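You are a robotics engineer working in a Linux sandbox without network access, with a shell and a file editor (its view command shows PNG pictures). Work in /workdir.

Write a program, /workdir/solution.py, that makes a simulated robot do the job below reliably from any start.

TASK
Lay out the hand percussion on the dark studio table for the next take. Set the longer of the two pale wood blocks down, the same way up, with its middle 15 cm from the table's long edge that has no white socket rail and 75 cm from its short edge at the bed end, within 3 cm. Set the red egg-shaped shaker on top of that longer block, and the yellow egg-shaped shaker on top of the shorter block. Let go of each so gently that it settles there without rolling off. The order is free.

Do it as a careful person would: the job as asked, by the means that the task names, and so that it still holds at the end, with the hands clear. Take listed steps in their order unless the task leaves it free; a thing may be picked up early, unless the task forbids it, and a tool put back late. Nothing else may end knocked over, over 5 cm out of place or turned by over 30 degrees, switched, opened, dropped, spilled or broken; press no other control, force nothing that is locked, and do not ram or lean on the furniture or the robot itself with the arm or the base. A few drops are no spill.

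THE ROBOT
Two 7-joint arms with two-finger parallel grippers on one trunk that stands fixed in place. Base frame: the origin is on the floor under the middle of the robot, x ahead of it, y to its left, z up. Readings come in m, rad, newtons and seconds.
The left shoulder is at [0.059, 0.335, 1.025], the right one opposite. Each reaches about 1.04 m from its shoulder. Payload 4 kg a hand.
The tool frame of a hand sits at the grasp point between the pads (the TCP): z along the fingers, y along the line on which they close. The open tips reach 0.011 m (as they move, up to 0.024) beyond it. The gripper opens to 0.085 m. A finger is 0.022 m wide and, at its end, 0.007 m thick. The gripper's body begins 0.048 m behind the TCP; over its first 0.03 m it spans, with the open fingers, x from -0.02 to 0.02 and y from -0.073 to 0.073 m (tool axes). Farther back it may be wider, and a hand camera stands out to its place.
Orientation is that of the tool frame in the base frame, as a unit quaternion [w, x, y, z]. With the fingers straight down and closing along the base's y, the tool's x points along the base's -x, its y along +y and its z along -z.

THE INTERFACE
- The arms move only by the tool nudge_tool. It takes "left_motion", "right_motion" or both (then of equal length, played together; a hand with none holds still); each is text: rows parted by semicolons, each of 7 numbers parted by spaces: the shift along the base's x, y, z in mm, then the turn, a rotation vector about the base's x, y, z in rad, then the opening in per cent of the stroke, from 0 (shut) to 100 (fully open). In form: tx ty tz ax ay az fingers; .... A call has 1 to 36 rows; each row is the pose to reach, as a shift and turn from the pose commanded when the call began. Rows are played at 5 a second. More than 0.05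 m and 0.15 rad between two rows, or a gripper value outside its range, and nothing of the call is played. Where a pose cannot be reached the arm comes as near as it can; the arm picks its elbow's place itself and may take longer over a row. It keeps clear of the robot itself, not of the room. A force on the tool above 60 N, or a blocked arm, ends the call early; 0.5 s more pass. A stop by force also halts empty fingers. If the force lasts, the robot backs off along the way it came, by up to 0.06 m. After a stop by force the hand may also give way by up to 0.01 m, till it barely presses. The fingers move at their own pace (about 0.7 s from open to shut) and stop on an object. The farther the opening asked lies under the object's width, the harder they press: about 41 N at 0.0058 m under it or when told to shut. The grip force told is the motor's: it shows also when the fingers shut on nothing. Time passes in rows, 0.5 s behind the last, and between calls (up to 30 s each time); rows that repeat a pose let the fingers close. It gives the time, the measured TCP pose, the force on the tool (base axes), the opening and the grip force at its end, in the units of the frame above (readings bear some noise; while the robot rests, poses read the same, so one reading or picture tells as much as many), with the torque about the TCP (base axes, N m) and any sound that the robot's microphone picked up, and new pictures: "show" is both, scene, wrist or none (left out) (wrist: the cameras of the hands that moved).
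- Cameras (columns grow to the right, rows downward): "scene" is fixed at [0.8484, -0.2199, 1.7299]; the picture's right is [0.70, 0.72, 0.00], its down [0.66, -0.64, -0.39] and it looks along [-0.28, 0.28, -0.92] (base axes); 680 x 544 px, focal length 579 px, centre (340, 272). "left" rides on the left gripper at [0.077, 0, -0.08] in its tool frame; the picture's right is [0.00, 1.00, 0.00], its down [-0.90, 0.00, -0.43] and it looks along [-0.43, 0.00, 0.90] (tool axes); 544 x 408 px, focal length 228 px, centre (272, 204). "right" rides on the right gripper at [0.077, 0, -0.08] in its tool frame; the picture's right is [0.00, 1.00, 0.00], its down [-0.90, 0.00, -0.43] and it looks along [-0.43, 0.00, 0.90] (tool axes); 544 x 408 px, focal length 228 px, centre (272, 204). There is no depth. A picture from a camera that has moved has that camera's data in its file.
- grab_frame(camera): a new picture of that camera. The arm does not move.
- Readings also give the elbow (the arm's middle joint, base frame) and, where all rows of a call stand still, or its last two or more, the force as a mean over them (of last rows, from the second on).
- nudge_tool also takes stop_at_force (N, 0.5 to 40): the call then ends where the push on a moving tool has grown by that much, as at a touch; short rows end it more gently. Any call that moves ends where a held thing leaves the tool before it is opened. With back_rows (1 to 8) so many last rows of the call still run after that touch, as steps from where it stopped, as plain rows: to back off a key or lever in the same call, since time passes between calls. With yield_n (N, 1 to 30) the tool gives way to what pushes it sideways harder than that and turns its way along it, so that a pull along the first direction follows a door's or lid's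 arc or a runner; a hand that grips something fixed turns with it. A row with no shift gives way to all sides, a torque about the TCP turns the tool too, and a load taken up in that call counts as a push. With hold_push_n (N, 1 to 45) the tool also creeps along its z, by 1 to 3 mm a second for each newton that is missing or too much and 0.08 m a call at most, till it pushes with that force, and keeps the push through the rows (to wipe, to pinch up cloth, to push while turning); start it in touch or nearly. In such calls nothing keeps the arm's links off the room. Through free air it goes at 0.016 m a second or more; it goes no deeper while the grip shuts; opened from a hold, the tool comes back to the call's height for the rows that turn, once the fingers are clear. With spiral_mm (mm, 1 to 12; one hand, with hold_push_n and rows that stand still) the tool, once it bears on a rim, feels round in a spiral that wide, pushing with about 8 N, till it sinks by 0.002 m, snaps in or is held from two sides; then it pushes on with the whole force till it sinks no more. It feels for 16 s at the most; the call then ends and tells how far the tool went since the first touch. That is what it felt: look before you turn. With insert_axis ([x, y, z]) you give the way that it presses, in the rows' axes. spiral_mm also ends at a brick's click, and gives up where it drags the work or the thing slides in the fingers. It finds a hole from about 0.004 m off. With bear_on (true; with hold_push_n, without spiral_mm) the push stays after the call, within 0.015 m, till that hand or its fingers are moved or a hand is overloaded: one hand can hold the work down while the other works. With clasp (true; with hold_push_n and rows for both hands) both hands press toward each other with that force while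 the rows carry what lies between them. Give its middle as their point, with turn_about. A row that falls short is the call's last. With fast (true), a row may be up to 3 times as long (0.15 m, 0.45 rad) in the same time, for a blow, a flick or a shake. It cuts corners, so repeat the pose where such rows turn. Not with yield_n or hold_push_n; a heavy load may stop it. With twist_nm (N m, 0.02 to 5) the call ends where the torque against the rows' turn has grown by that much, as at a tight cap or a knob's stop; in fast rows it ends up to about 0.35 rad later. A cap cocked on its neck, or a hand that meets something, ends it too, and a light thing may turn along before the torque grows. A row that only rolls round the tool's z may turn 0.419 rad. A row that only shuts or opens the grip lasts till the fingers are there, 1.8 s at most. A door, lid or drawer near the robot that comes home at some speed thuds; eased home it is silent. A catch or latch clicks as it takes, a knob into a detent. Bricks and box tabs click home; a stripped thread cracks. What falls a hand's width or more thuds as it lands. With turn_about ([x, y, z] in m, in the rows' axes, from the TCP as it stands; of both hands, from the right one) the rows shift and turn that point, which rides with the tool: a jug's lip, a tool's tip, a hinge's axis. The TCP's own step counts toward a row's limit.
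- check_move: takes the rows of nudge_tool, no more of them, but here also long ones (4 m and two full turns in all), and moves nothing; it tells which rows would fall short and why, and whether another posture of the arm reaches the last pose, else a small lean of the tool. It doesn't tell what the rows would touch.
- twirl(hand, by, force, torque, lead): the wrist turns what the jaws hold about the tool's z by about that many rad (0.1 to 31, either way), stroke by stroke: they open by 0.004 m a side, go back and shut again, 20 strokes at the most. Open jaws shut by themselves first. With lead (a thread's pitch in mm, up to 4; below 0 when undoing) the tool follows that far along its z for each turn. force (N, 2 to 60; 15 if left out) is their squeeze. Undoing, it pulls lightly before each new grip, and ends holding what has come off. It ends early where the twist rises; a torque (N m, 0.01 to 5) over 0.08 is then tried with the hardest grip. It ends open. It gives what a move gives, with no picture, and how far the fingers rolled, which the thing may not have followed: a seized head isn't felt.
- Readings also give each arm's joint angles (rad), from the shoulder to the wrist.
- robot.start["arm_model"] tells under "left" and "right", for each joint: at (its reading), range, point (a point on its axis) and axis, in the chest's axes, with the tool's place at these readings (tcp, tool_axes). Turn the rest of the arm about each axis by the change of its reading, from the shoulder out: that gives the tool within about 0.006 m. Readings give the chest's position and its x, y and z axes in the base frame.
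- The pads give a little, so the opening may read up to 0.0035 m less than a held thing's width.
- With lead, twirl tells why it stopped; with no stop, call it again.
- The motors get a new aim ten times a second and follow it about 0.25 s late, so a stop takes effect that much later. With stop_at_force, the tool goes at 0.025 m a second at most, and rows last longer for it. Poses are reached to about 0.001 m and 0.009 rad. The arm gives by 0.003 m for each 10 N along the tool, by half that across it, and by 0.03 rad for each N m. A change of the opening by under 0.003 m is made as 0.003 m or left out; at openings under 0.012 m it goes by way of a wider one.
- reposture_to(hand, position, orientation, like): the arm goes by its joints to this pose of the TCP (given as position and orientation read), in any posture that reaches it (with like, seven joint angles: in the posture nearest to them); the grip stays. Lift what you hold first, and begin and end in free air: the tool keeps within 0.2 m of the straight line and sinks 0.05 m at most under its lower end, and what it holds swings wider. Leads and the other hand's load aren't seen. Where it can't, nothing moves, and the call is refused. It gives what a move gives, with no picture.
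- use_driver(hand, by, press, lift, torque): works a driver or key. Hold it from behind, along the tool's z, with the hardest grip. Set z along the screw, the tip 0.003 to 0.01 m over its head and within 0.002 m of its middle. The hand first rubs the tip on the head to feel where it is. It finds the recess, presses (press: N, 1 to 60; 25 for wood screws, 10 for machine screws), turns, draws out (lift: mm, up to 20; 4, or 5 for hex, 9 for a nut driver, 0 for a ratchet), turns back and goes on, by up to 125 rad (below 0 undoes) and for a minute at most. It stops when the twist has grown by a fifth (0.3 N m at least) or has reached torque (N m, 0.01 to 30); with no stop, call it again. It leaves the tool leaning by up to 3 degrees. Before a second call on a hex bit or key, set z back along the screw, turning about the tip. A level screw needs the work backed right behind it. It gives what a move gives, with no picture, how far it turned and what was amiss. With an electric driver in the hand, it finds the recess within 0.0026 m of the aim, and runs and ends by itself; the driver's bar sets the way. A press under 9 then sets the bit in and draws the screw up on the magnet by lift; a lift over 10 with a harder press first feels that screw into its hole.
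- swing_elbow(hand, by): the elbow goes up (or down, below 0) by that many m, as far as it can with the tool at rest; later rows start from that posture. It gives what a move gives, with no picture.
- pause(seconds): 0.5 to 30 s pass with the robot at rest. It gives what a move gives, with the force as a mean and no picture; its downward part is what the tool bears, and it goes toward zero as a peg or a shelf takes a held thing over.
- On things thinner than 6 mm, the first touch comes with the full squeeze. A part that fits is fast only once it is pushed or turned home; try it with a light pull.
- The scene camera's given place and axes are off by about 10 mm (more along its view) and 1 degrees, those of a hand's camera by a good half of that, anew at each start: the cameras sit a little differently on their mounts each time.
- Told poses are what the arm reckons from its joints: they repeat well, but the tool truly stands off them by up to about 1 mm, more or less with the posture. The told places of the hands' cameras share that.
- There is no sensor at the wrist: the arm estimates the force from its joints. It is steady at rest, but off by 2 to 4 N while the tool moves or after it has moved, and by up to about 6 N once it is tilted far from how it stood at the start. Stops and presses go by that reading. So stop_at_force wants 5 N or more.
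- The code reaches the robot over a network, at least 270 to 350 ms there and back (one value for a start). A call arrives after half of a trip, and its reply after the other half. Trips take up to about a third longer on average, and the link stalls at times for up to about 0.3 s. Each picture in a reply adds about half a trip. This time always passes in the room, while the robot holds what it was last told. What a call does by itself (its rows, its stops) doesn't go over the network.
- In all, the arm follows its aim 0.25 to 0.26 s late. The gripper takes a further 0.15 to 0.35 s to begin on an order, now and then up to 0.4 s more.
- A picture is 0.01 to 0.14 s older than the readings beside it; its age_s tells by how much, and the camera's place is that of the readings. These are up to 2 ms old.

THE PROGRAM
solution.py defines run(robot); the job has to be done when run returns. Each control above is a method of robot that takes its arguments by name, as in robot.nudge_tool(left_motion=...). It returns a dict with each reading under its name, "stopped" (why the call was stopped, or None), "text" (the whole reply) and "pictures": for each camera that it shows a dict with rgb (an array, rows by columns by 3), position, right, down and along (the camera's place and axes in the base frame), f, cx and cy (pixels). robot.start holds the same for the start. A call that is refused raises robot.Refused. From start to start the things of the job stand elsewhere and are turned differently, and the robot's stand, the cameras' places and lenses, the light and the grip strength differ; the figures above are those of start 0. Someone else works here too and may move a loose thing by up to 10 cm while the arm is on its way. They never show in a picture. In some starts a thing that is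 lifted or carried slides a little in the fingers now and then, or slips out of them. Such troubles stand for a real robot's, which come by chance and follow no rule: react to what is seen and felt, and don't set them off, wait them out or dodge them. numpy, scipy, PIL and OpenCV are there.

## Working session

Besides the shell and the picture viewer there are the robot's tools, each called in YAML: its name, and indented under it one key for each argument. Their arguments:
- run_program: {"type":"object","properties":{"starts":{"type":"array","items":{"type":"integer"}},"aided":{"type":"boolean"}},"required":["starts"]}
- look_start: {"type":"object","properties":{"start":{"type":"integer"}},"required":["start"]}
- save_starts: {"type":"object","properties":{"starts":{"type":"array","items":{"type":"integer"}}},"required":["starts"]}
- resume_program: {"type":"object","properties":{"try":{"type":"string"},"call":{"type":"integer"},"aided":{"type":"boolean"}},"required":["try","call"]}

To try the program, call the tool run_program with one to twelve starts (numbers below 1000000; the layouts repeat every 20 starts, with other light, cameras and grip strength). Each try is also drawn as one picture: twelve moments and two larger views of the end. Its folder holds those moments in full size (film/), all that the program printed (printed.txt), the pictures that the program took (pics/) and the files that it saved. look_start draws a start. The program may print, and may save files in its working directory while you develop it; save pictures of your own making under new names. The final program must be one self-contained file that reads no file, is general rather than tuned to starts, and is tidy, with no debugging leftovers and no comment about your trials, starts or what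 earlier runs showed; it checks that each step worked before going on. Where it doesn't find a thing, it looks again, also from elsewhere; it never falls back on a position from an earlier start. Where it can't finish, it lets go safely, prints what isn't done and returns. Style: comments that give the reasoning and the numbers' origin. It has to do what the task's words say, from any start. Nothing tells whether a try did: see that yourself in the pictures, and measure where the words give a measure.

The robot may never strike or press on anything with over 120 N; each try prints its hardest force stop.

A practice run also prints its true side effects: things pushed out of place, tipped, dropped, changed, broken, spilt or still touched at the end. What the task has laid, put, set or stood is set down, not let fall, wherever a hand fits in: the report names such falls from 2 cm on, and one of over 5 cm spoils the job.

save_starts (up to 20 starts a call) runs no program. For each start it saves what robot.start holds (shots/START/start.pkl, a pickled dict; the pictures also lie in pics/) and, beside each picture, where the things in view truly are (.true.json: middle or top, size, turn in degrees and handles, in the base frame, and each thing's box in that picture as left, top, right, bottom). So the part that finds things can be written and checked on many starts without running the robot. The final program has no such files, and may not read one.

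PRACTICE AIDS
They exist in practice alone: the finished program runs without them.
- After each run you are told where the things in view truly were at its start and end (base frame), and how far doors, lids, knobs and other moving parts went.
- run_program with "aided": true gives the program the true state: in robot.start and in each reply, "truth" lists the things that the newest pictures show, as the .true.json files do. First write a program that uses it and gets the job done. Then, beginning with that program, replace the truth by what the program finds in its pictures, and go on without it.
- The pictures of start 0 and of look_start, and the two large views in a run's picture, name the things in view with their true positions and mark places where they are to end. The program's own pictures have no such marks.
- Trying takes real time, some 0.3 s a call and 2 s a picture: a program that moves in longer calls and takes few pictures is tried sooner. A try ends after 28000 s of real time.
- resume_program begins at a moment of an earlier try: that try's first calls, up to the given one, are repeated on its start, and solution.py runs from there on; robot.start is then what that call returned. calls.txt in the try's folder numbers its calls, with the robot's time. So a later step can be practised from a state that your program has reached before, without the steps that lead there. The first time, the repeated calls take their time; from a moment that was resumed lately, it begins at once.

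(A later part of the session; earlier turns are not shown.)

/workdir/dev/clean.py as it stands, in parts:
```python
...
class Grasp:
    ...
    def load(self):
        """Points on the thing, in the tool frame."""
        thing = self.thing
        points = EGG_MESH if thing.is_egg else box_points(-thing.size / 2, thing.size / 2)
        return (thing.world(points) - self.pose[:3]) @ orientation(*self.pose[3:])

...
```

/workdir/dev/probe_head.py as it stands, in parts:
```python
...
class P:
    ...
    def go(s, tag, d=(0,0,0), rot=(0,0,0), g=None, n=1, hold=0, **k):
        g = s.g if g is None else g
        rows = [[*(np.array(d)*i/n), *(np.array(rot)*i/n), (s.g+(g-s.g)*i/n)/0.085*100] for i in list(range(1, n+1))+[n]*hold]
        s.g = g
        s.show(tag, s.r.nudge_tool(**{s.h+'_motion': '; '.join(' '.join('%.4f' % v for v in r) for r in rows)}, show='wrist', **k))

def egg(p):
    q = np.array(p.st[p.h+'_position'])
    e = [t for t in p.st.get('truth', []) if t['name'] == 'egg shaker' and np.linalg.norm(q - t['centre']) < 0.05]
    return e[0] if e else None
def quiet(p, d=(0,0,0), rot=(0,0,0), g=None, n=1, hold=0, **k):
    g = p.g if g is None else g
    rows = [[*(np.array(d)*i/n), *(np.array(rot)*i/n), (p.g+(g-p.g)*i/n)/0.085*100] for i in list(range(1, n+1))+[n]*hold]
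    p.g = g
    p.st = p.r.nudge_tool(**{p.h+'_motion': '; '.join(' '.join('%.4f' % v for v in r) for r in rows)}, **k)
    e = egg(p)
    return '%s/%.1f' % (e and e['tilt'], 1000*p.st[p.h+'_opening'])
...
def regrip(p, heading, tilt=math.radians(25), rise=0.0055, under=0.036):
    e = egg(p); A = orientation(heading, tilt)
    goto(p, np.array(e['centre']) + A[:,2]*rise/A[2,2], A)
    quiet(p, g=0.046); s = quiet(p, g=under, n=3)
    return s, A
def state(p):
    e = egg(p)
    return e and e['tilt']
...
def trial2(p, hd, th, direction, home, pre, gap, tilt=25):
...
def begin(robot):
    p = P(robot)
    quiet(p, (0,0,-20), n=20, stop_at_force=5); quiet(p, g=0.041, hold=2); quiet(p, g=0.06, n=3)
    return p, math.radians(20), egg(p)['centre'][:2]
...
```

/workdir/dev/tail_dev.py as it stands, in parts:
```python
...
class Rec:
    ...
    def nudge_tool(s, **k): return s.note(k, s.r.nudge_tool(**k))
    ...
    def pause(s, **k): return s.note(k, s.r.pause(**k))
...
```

resume_program:
  try: "020_start405"
  call: 20
  aided: true

```text
start 405: the program crashed; ended at 157 s after 56 calls; force stops 0; side effects: egg shaker  on the floor; picture: runs/041_start405/film.png
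truly, at the start (base frame, m): wood block middle [0.761, -0.389, 0.746], turned 20.0 degrees; studio table front top [0.78, 0.01, 0.725], turned 0.0 degrees; egg shaker middle [0.898, -0.141, 0.752], turned -70.0 degrees; egg shaker middle [0.671, 0.222, 0.752], turned 47.0 degrees; wood block middle [0.836, 0.224, 0.746], turned 70.0 degrees; egg shaker middle [0.72, 0.13, 0.752], turned 0.0 degrees
truly, at the end (base frame, m): wood block middle [0.761, -0.389, 0.746], turned 20.0 degrees; studio table front top [0.78, 0.01, 0.725], turned 0.0 degrees; egg shaker middle [0.898, -0.141, 0.752], turned -70.0 degrees; egg shaker middle [0.565, 0.313, 0.442], turned -32.0 degrees; wood block middle [0.836, 0.224, 0.746], turned 70.0 degrees; egg shaker middle [0.72, 0.13, 0.752], turned 0.0 degrees; red patch cable plug middle [0.979, 0.236, 0.729], turned -91.0 degrees; red patch cable plug middle [0.979, 0.184, 0.729], turned 90.0 degrees; yellow patch cable plug middle [0.979, 0.127, 0.729], turned 91.0 degrees; pencil middle [1.024, 0.298, 0.728], turned 2.0 degrees; cassette middle [0.965, 0.39, 0.731], turned -86.0 degrees; yellow patch cable plug middle [0.979, 0.043, 0.729], turned -106.0 degrees; red patch cable middle [1.079, 0.219, 0.727]; yellow patch cable middle [1.063, 0.096, 0.727]; blue patch cable plug middle [0.979, -0.01, 0.729], turned -91.0 degrees; blue patch cable plug middle [0.979, -0.07, 0.729], turned -97.0 degrees
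start 60.5 [0.8337, 0.2237, 0.8096] [0.6, 0.5, -0.2] 0.0393 20.6  [([0.837, 0.225, 0.803], 1, 45.0)]
    -1.5:0/39.3/F1.6 -1.1:0/39.3/F1.7 -0.7:0/39.3/F0.2
0 0 -0.7:0/39.3/F0.2 z 0.8002 0.8003 dF [ 0.1  0.  -0.1] dq [0.1 0.  0. ] [0, 0]
    -1.5:0/38.5/F16.5 -1.1:0/38.7/F3.6 -0.7:0/38.7/F3.3 -0.3:0/38.7/F1.2 0.1:0/38.7/F0.1
0 0 0.1:0/38.7/F0.1 z 0.8004 0.8011 dF [-0.1  0.   0. ] dq [0. 0. 0.] [0, 0]
    -1.5:7/38.5/F42.2 -1.1:0/38.5/F1.9 -0.7:0/38.7/F0.3
3 90 -0.7:0/38.7/F0.3 z 0.8005 0.8002 dF [-0.3 -0.2  0.6] dq [0. 0. 0.] [0, 0]
    -1.5:None/37.2/F0.0
Traceback (most recent call last):
  File "solution.py", line 93, in run
    if not trial2(p, hd, th, direction, home, stair, 0.004): return
           ~~~~~~^^^^^^^^^^^^^^^^^^^^^^^^^^^^^^^^^^^^^^^^^^
  File "solution.py", line 67, in trial2
    f1 = np.array(p.st[p.h+'_ft_force']); q1 = np.array(p.st[p.h+'_position']); c1 = egg(p)['centre']
                                                                                     ~~~~~~^^^^^^^^^^
TypeError: 'NoneType' object is not subscriptable
```

```bash
cd /workdir/dev; tail -5 ../runs/041_start405/calls.txt | tr '\n' ';'; cat probe_head.py - > ../solution.py <<'P'
def run(robot):
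    p = P(robot, grip=0.0335)
    def e(r): return [(t['centre'], t['tilt'], t['yaw']) for t in r['truth'] if t['name'] == 'egg shaker' and t['centre'][1] > 0.135]
    print(e(robot.start))
    p.go('hold', d=(0, 0, 0.01))
    p.g = 0.0372
    r = robot.nudge_tool(left_motion='0 0 0.02 0 0 0 %.3f' % (0.0372/0.085*100))
    print(r['t'], r['left_opening'], r['left_grasp_force'], r['left_ft_force'], e(r))
    for i in range(4):
        r = robot.grab_frame(camera='left'); print(e(r))
P
```

```text
72 148.1 s nudge_tool;73 149.6 s nudge_tool;74 153.6 s nudge_tool;75 155.1 s nudge_tool;76 156.9 s nudge_tool;
```

resume_program:
  try: "041_start405"
  call: 75
  aided: true

```text
start 405: the program ran to its end; ended at 161 s after 6 calls; force stops 0; side effects: egg shaker  on the floor; picture: runs/042_start405/film.png
truly, at the start (base frame, m): wood block middle [0.761, -0.389, 0.746], turned 20.0 degrees; studio table front top [0.78, 0.01, 0.725], turned 0.0 degrees; egg shaker middle [0.898, -0.141, 0.752], turned -70.0 degrees; egg shaker middle [0.671, 0.222, 0.752], turned 47.0 degrees; wood block middle [0.836, 0.224, 0.746], turned 70.0 degrees; egg shaker middle [0.72, 0.13, 0.752], turned 0.0 degrees
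truly, at the end (base frame, m): wood block middle [0.761, -0.389, 0.746], turned 20.0 degrees; studio table front top [0.78, 0.01, 0.725], turned 0.0 degrees; egg shaker middle [0.898, -0.141, 0.752], turned -70.0 degrees; wood block middle [0.836, 0.224, 0.746], turned 70.0 degrees; egg shaker middle [0.72, 0.13, 0.752], turned 0.0 degrees; red patch cable plug middle [0.979, 0.236, 0.729], turned -91.0 degrees; red patch cable plug middle [0.979, 0.184, 0.729], turned 90.0 degrees; yellow patch cable plug middle [0.979, 0.127, 0.729], turned 91.0 degrees; pencil middle [1.024, 0.298, 0.728], turned 2.0 degrees; cassette middle [0.965, 0.39, 0.731], turned -86.0 degrees; yellow patch cable plug middle [0.979, 0.043, 0.729], turned -106.0 degrees; red patch cable middle [1.079, 0.219, 0.727]; yellow patch cable middle [1.063, 0.096, 0.727]; blue patch cable plug middle [0.979, -0.01, 0.729], turned -91.0 degrees; blue patch cable plug middle [0.979, -0.07, 0.729], turned -97.0 degrees; blue patch cable middle [1.071, -0.052, 0.727]
start 155.1 [0.8352, 0.2243, 0.8012] [-0.8, 2.8, -0.7] 0.0387 25.4  [([0.838, 0.225, 0.796], 3, 43.0)]
[([0.838, 0.225, 0.796], 3, 43.0)]
hold 156.6 [0.8352, 0.2243, 0.8012] [-0.9, 2.8, -0.7] 0.0387 22.3  [([0.838, 0.225, 0.796], 3, 43.0)]
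158.4 0.0372 0.1 [-1.1, 2.6, -1.6] [([0.634, 0.284, 0.741], 175, 172.0)]
[([0.521, 0.337, 0.183], 110, 161.0)]
[([0.74, 0.279, 0.027], 41, 3.0)]
[([0.987, 0.185, 0.024], 62, -17.0)]
[]
```

```bash
cd /workdir/dev; cat probe_head.py - > ../solution.py <<'P'
def run(robot):
    p, hd, home = begin(robot)
    none = lambda p: None
    s, A = regrip(p, hd)
    quiet(p, (0,0,15), n=2); quiet(p, (-90,50,0), n=5); quiet(p, (0,0,-48), n=5); quiet(p, (0,0,-22), n=22, stop_at_force=5)
    print(quiet(p, g=0.041, hold=2), quiet(p, g=0.06, n=3), egg(p))
    home = egg(p)['centre'][:2]
    for th in (2, 3, 4, 6, 8, 11, 14):
        for direction in (0, 180):
            if not trial2(p, hd, th, direction, home, none, 0.001): return
P
```

```text
(no output)
```

resume_program:
  try: "020_start405"
  call: 20
  aided: true

```text
start 405: the program ran to its end; ended at 109 s after 26 calls; force stops 0; side effects: none; picture: runs/043_start405/film.png
truly, at the start (base frame, m): wood block middle [0.761, -0.389, 0.746], turned 20.0 degrees; studio table front top [0.78, 0.01, 0.725], turned 0.0 degrees; egg shaker middle [0.898, -0.141, 0.752], turned -70.0 degrees; egg shaker middle [0.671, 0.222, 0.752], turned 47.0 degrees; wood block middle [0.836, 0.224, 0.746], turned 70.0 degrees; egg shaker middle [0.72, 0.13, 0.752], turned 0.0 degrees
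truly, at the end (base frame, m): wood block middle [0.761, -0.389, 0.746], turned 20.0 degrees; studio table front top [0.78, 0.01, 0.725], turned 0.0 degrees; egg shaker middle [0.898, -0.141, 0.752], turned -70.0 degrees; egg shaker middle [0.703, 0.247, 0.746], turned 99.0 degrees; wood block middle [0.836, 0.224, 0.746], turned 70.0 degrees; egg shaker middle [0.72, 0.13, 0.752], turned 0.0 degrees; red patch cable plug middle [0.979, 0.236, 0.729], turned -91.0 degrees; red patch cable plug middle [0.979, 0.184, 0.729], turned 90.0 degrees; cassette middle [0.965, 0.39, 0.731], turned -86.0 degrees; yellow patch cable plug middle [0.979, 0.127, 0.729], turned 91.0 degrees; pencil middle [1.024, 0.298, 0.728], turned 2.0 degrees; yellow patch cable plug middle [0.979, 0.043, 0.729], turned -106.0 degrees; red patch cable middle [1.079, 0.219, 0.727]; blue patch cable plug middle [0.979, -0.01, 0.729], turned -91.0 degrees; yellow patch cable middle [1.063, 0.096, 0.727]; blue patch cable plug middle [0.979, -0.07, 0.729], turned -97.0 degrees
start 60.5 [0.8337, 0.2237, 0.8096] [0.6, 0.5, -0.2] 0.0393 20.6  [([0.837, 0.225, 0.803], 1, 45.0)]
0/40.8 0/60.1 {'name': 'egg shaker', 'centre': [0.746, 0.274, 0.752], 'size': [0.042, 0.042, 0.055], 'yaw': 45.0, 'tilt': 0, 'foot_top_z': [0.725, 0.78]}
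2 0 2/38.7 z 0.758 0.758 dF [1.8 0.3 1. ] dq [-0.2 -0.4  0.1] [0, 0]
2 180 2/38.7 z 0.7577 0.7577 dF [-0.1 -0.1  0.5] dq [-0.9  0.  -0.3] [None]
```

```bash
cd /workdir/dev; cat probe_head.py - > ../solution.py <<'P'
def run(robot):
    p, hd, home = begin(robot)
    none = lambda p: None
    def side(th, gap):
        s, A = regrip(p, hd)
        ax = Rotation.from_euler('Z', hd).apply((1,0,0))
        quiet(p, (0,0,10), ax*math.radians(th), n=3); quiet(p, (0,0,-22), n=22, stop_at_force=5)
        a = egg(p); quiet(p, g=p.st['left_opening'] + gap, hold=3); b = egg(p)
        print('side', th, gap, a['centre'], a['tilt'], '->', b and (b['centre'], b['tilt'], b['yaw']))
        if b and b['tilt'] > 1:
            quiet(p, g=0.036, n=3); t = egg(p)['tilt']
            quiet(p, (0,0,10), -ax*math.radians(t)*np.sign(th), n=3); quiet(p, (0,0,-22), n=22, stop_at_force=5)
            print('  fix', t, quiet(p, g=0.040, hold=3))
        if not egg(p) or egg(p)['tilt'] > 1: raise SystemExit
        quiet(p, g=0.06, n=3)
    side(8, 0.001); side(8, 0.006)
    for i in range(2):
        s, A = regrip(p, hd)
        quiet(p, (0,0,10), (0,0,-math.pi/4), n=7); quiet(p, (0,0,-22), n=22, stop_at_force=5)
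        print('turn', quiet(p, g=0.041, hold=3), quiet(p, g=0.06, n=3), egg(p))
    side(4, 0.001); side(8, 0.001)
    for th in (3, 5, 8):
        for direction in (0, 180):
            if not trial2(p, hd, th, direction, home, none, 0.001): return
P
```

```text
(no output)
```

resume_program:
  try: "020_start405"
  call: 20
  aided: true

```text
start 405: the program ran to its end; ended at 185 s after 59 calls; force stops 0; side effects: none; picture: runs/044_start405/film.png
truly, at the start (base frame, m): wood block middle [0.761, -0.389, 0.746], turned 20.0 degrees; studio table front top [0.78, 0.01, 0.725], turned 0.0 degrees; egg shaker middle [0.898, -0.141, 0.752], turned -70.0 degrees; egg shaker middle [0.671, 0.222, 0.752], turned 47.0 degrees; wood block middle [0.836, 0.224, 0.746], turned 70.0 degrees; egg shaker middle [0.72, 0.13, 0.752], turned 0.0 degrees
truly, at the end (base frame, m): wood block middle [0.761, -0.389, 0.746], turned 20.0 degrees; studio table front top [0.78, 0.01, 0.725], turned 0.0 degrees; egg shaker middle [0.898, -0.141, 0.752], turned -70.0 degrees; egg shaker middle [1.043, 0.179, 0.746], turned -141.0 degrees; wood block middle [0.836, 0.224, 0.746], turned 70.0 degrees; egg shaker middle [0.72, 0.13, 0.752], turned 0.0 degrees; red patch cable plug middle [0.979, 0.236, 0.729], turned -90.0 degrees; red patch cable plug middle [0.978, 0.184, 0.729], turned 91.0 degrees; yellow patch cable plug middle [0.979, 0.127, 0.729], turned 91.0 degrees; pencil middle [1.024, 0.298, 0.728], turned 2.0 degrees; cassette middle [0.965, 0.39, 0.731], turned -86.0 degrees; yellow patch cable plug middle [0.979, 0.043, 0.729], turned -106.0 degrees; red patch cable middle [1.079, 0.219, 0.727]; yellow patch cable middle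 [1.063, 0.096, 0.727]; blue patch cable plug middle [0.979, -0.01, 0.729], turned -91.0 degrees; blue patch cable plug middle [0.979, -0.07, 0.729], turned -97.0 degrees
start 60.5 [0.8337, 0.2237, 0.8096] [0.6, 0.5, -0.2] 0.0393 20.6  [([0.837, 0.225, 0.803], 1, 45.0)]
side 8 0.001 [0.837, 0.225, 0.796] 8 -> ([0.836, 0.226, 0.796], 4, 43.0)
  fix 2 0/40.0
side 8 0.006 [0.836, 0.226, 0.796] 8 -> ([0.835, 0.23, 0.795], 0, 42.0)
turn 0/41.1 0/60.3 {'name': 'egg shaker', 'centre': [0.835, 0.227, 0.795], 'size': [0.042, 0.042, 0.055], 'yaw': -3.0, 'tilt': 0, 'foot_top_z': [0.768, 0.823]}
turn 0/41.1 0/60.3 {'name': 'egg shaker', 'centre': [0.835, 0.225, 0.795], 'size': [0.042, 0.042, 0.055], 'yaw': -47.0, 'tilt': 0, 'foot_top_z': [0.768, 0.823]}
side 4 0.001 [0.835, 0.225, 0.796] 4 -> ([0.835, 0.226, 0.796], 6, -48.0)
  fix 6 0/40.3
side 8 0.001 [0.837, 0.225, 0.796] 8 -> ([0.836, 0.227, 0.796], 0, -48.0)
3 0 3/38.5 z 0.8012 0.8012 dF [-0.4 -0.1  1. ] dq [ 0.   0.2 -0.1] [None]
```

```bash
cd /workdir/dev; cat >> probe_head.py <<'P'
def trial3(p, hd, home, gap, rng, rollmax=2.0):
    s, A = regrip(p, hd, under=0.036)
    quiet(p, g=0.030)
    rot = Rotation.from_euler('Z', hd).apply(np.radians([rng.choice([-1,1])*rollmax, rng.uniform(-0.7, 0.7), 0]))
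    d = 1000*(np.array(home) - egg(p)['centre'][:2])
    quiet(p, (*d,10), rot, n=3, hold=2)
    s = quiet(p, (0,0,-22), n=22, stop_at_force=5)
    s2 = quiet(p, g=p.st[p.h+'_opening'] + gap)
    f = p.st[p.h+'_grasp_force']
    seq = [state(p)]
    while seq[-1] is not None and seq[-2:] != [0,0] and len(seq) < 8:
        p.st = p.r.pause(seconds=0.5); seq.append(state(p))
    last = quiet(p, g=0.068, n=5) if seq[-1] == 0 else ''
    print('%s>%s F%.0f' % (s, s2.split('/')[1], f), ''.join(map(str, seq)), last.split('/')[0], end=' | ')
    return egg(p) and egg(p)['tilt'] <= 8
P
cat probe_head.py - > ../solution.py <<'P'
def run(robot):
    p, hd, home = begin(robot); rng = np.random.default_rng(1)
    for gap in (-0.001, 0.001):
        print('\ngap', gap)
        for i in range(20):
            if not trial3(p, hd, home, gap, rng, 3.0): return
P
```

```text
(no output)
```

resume_program:
  try: "020_start405"
  call: 20
  aided: true

```text
start 405: the program ran to its end; ended at 81 s after 10 calls; force stops 0; side effects: egg shaker  on the floor; picture: runs/045_start405/film.png
truly, at the start (base frame, m): wood block middle [0.761, -0.389, 0.746], turned 20.0 degrees; studio table front top [0.78, 0.01, 0.725], turned 0.0 degrees; egg shaker middle [0.898, -0.141, 0.752], turned -70.0 degrees; egg shaker middle [0.671, 0.222, 0.752], turned 47.0 degrees; wood block middle [0.836, 0.224, 0.746], turned 70.0 degrees; egg shaker middle [0.72, 0.13, 0.752], turned 0.0 degrees
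truly, at the end (base frame, m): wood block middle [0.761, -0.389, 0.746], turned 20.0 degrees; studio table front top [0.78, 0.01, 0.725], turned 0.0 degrees; egg shaker middle [0.898, -0.141, 0.752], turned -70.0 degrees; egg shaker middle [0.583, 0.175, 0.621], turned -35.0 degrees; wood block middle [0.836, 0.224, 0.746], turned 70.0 degrees; egg shaker middle [0.72, 0.13, 0.752], turned 0.0 degrees; red patch cable plug middle [0.979, 0.236, 0.729], turned -91.0 degrees; red patch cable plug middle [0.979, 0.184, 0.729], turned 90.0 degrees; yellow patch cable plug middle [0.979, 0.127, 0.729], turned 91.0 degrees; pencil middle [1.024, 0.298, 0.728], turned 2.0 degrees; cassette middle [0.965, 0.39, 0.731], turned -86.0 degrees; yellow patch cable plug middle [0.979, 0.043, 0.729], turned -106.0 degrees; red patch cable middle [1.079, 0.219, 0.727]; yellow patch cable middle [1.063, 0.096, 0.727]; blue patch cable plug middle [0.979, -0.01, 0.729], turned -91.0 degrees; blue patch cable plug middle [0.979, -0.07, 0.729], turned -97.0 degrees
start 60.5 [0.8337, 0.2237, 0.8096] [0.6, 0.5, -0.2] 0.0393 20.6  [([0.837, 0.225, 0.803], 1, 45.0)]

gap -0.001
3/39.3>38.7 F0 None  |
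```

```bash
cd /workdir/dev; cat probe_head.py - > ../solution.py <<'P'
def run(robot):
    p, hd, home = begin(robot)
    none = lambda p: None
    for th in (2, 3, 4, 6, 8):
        for direction in (180, 0, 90, 270, 135):
            if not trial2(p, hd, th, direction, home, none, 0.029): return
P
```

```text
(no output)
```

resume_program:
  try: "020_start405"
  call: 20
  aided: true

```text
start 405: the program ran to its end; ended at 79 s after 9 calls; force stops 0; side effects: egg shaker  on the floor; picture: runs/046_start405/film.png
truly, at the start (base frame, m): wood block middle [0.761, -0.389, 0.746], turned 20.0 degrees; studio table front top [0.78, 0.01, 0.725], turned 0.0 degrees; egg shaker middle [0.898, -0.141, 0.752], turned -70.0 degrees; egg shaker middle [0.671, 0.222, 0.752], turned 47.0 degrees; wood block middle [0.836, 0.224, 0.746], turned 70.0 degrees; egg shaker middle [0.72, 0.13, 0.752], turned 0.0 degrees
truly, at the end (base frame, m): wood block middle [0.761, -0.389, 0.746], turned 20.0 degrees; studio table front top [0.78, 0.01, 0.725], turned 0.0 degrees; egg shaker middle [0.898, -0.141, 0.752], turned -70.0 degrees; egg shaker middle [0.667, 0.272, 0.746], turned -115.0 degrees; wood block middle [0.836, 0.224, 0.746], turned 70.0 degrees; egg shaker middle [0.72, 0.13, 0.752], turned 0.0 degrees; red patch cable plug middle [0.979, 0.236, 0.729], turned -91.0 degrees; red patch cable plug middle [0.979, 0.184, 0.729], turned 90.0 degrees; yellow patch cable plug middle [0.979, 0.127, 0.729], turned 91.0 degrees; pencil middle [1.024, 0.298, 0.728], turned 2.0 degrees; cassette middle [0.965, 0.39, 0.731], turned -86.0 degrees; yellow patch cable plug middle [0.979, 0.043, 0.729], turned -106.0 degrees; red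 patch cable middle [1.079, 0.219, 0.727]; yellow patch cable middle [1.063, 0.096, 0.727]; blue patch cable plug middle [0.979, -0.01, 0.729], turned -91.0 degrees; blue patch cable plug middle [0.979, -0.07, 0.729], turned -97.0 degrees
start 60.5 [0.8337, 0.2237, 0.8096] [0.6, 0.5, -0.2] 0.0393 20.6  [([0.837, 0.225, 0.803], 1, 45.0)]
2 180 2/39.3 z 0.8005 0.8005 dF [ 0.  -0.1  0.7] dq [ 0.   0.  -0.1] [None]
```

```bash
cd /workdir/dev; cat > t_open.py <<'P'
import glob,pickle,numpy as np
res=[]
for d in sorted(glob.glob('/workdir/runs/*/log.pkl')):
    try: L=pickle.load(open(d,'rb'))
    except Exception as e: continue
    if not isinstance(L,list) or len(L[0])!=3: continue
    cur=[]
    for tag,k,r in L:
        for h in ('left','right'):
            if h+'_motion' in k:
                o,f=r[h+'_opening'],r[h+'_grasp_force']
                if f>3 and o<0.046:
                    p=np.array(r[h+'_position'])
                    tl=[t['tilt'] for t in r.get('truth',[]) if t['name']=='egg shaker' and np.linalg.norm(p-t['centre'])<0.02]
                    cur.append((o,f,r['t'],tl))
                elif cur:
                    if len(cur)>3: res.append((d.split('/')[3],cur))
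                    cur=[]
print(len(res))
print(np.sort(np.round([1000*c[-1][0] for _,c in res],1)))
for d,c in res:
    if c[-1][0]<0.0390 or abs(c[-1][0]-c[0][0])>0.0004:
        print(d,[round(1000*x[0],1) for x in c],'F%.0f'%c[-1][1],'%.0fs'%(c[-1][2]-c[0][2]),[x[3][0] for x in c if x[3]])
P
python t_open.py
```

```text
130
[38.4 38.4 38.4 38.5 38.7 38.7 38.7 38.7 38.7 38.8 38.8 38.8 38.9 38.9
 38.9 38.9 39.1 39.1 39.3 39.3 39.4 39.5 39.6 39.6 39.7 39.7 39.9 39.9
 39.9 40.  40.  40.  40.  40.  40.  40.  40.  40.  40.2 40.3 40.3 40.3
 40.3 40.3 40.3 40.4 40.4 40.5 40.5 40.5 40.5 40.5 40.7 40.7 40.7 40.7
 40.7 40.8 40.8 40.8 40.8 40.8 40.8 40.8 40.9 40.9 40.9 41.  41.1 41.1
 41.1 41.1 41.1 41.1 41.2 41.2 41.2 41.2 41.2 41.2 41.2 41.2 41.2 41.2
 41.2 41.2 41.2 41.3 41.3 41.3 41.3 41.3 41.3 41.3 41.4 41.4 41.5 41.5
 41.5 41.5 41.5 41.5 41.6 41.6 41.6 41.6 41.6 41.6 41.6 41.6 41.6 41.6
 41.6 41.6 41.6 41.6 41.6 41.6 41.6 41.6 41.6 41.6 41.6 41.6 41.6 41.6
 41.7 41.7 41.7 41.7]
008_start0 [38.7, 38.7, 38.7, 38.7, 38.7, 38.7] F18 11s [0, 0, 0, 0, 0, 0]
009_start36 [38.7, 38.7, 38.7, 38.7, 38.7, 38.7] F18 11s [0, 1, 0, 0, 0, 0]
009_start36 [38.7, 38.7, 38.7, 38.7, 38.7, 38.7] F19 11s [0, 0, 0, 1, 0, 1]
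010_start41 [38.7, 38.7, 38.7, 38.7, 38.7, 38.7] F18 11s [96, 96, 96, 96, 96, 96]
010_start41 [38.7, 38.7, 38.7, 38.7, 38.7, 38.7] F18 11s [96, 96, 97, 97, 96, 96]
010_start43 [38.9, 38.9, 38.9, 38.9, 38.9, 38.9] F21 12s [96, 96, 97, 96, 96, 97]
010_start48 [38.8, 38.8, 38.8, 38.8, 38.8, 38.8] F4 13s [96, 96, 96, 96, 96, 93]
010_start49 [41.6, 41.6, 39.3, 39.3, 39.3, 39.3, 39.3, 39.3] F18 15s [0, 0]
011_start108 [41.6, 40.8, 40.8, 40.8, 40.8, 40.8] F18 11s []
011_start115 [39.1, 39.1, 38.9, 38.9, 38.9, 38.9] F17 11s []
014_start204 [38.9, 38.9, 38.9, 38.9, 38.9, 38.9] F20 11s []
014_start210 [39.6, 39.6, 38.8, 38.8, 38.8, 38.8] F17 12s []
014_start216 [38.9, 38.9, 38.9, 38.9, 38.9, 38.9] F17 10s []
014_start218 [40.8, 40.8, 40.8, 40.0, 40.0, 40.0] F18 10s []
014_start223 [38.4, 38.4, 38.4, 38.4, 38.4, 38.4] F16 11s []
016_start202 [41.7, 41.7, 41.1, 41.1, 41.1, 41.1] F16 12s []
016_start204 [41.2, 40.7, 40.7, 40.7, 40.7, 40.7] F19 10s []
016_start216 [38.4, 38.4, 38.4, 38.4, 38.4, 38.4] F17 11s []
016_start216 [41.2, 41.2, 40.7, 40.7, 40.7, 40.7] F20 12s []
018_start215 [39.1, 39.1, 39.1, 38.8, 38.8, 38.8, 38.8] F20 14s []
018_start215 [40.1, 39.5, 39.5, 39.5, 39.5, 39.5] F21 13s []
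018_start303 [41.7, 41.1, 40.8, 40.8, 40.8, 40.8] F18 13s []
018_start303 [41.7, 41.7, 41.1, 41.1, 41.1, 41.1] F17 13s []
018_start308 [40.0, 39.2, 38.5, 38.5, 38.5, 38.5] F17 13s []
018_start310 [40.0, 38.9, 38.4, 38.4, 38.4, 38.4] F19 13s []
020_start405 [41.1, 41.1, 40.8, 40.3, 40.3, 40.3] F16 14s []
020_start405 [40.8, 40.8, 40.3, 40.3, 40.3, 40.3] F18 14s []
020_start411 [40.8, 40.4, 40.4, 40.4, 40.4, 40.4] F18 14s []
```

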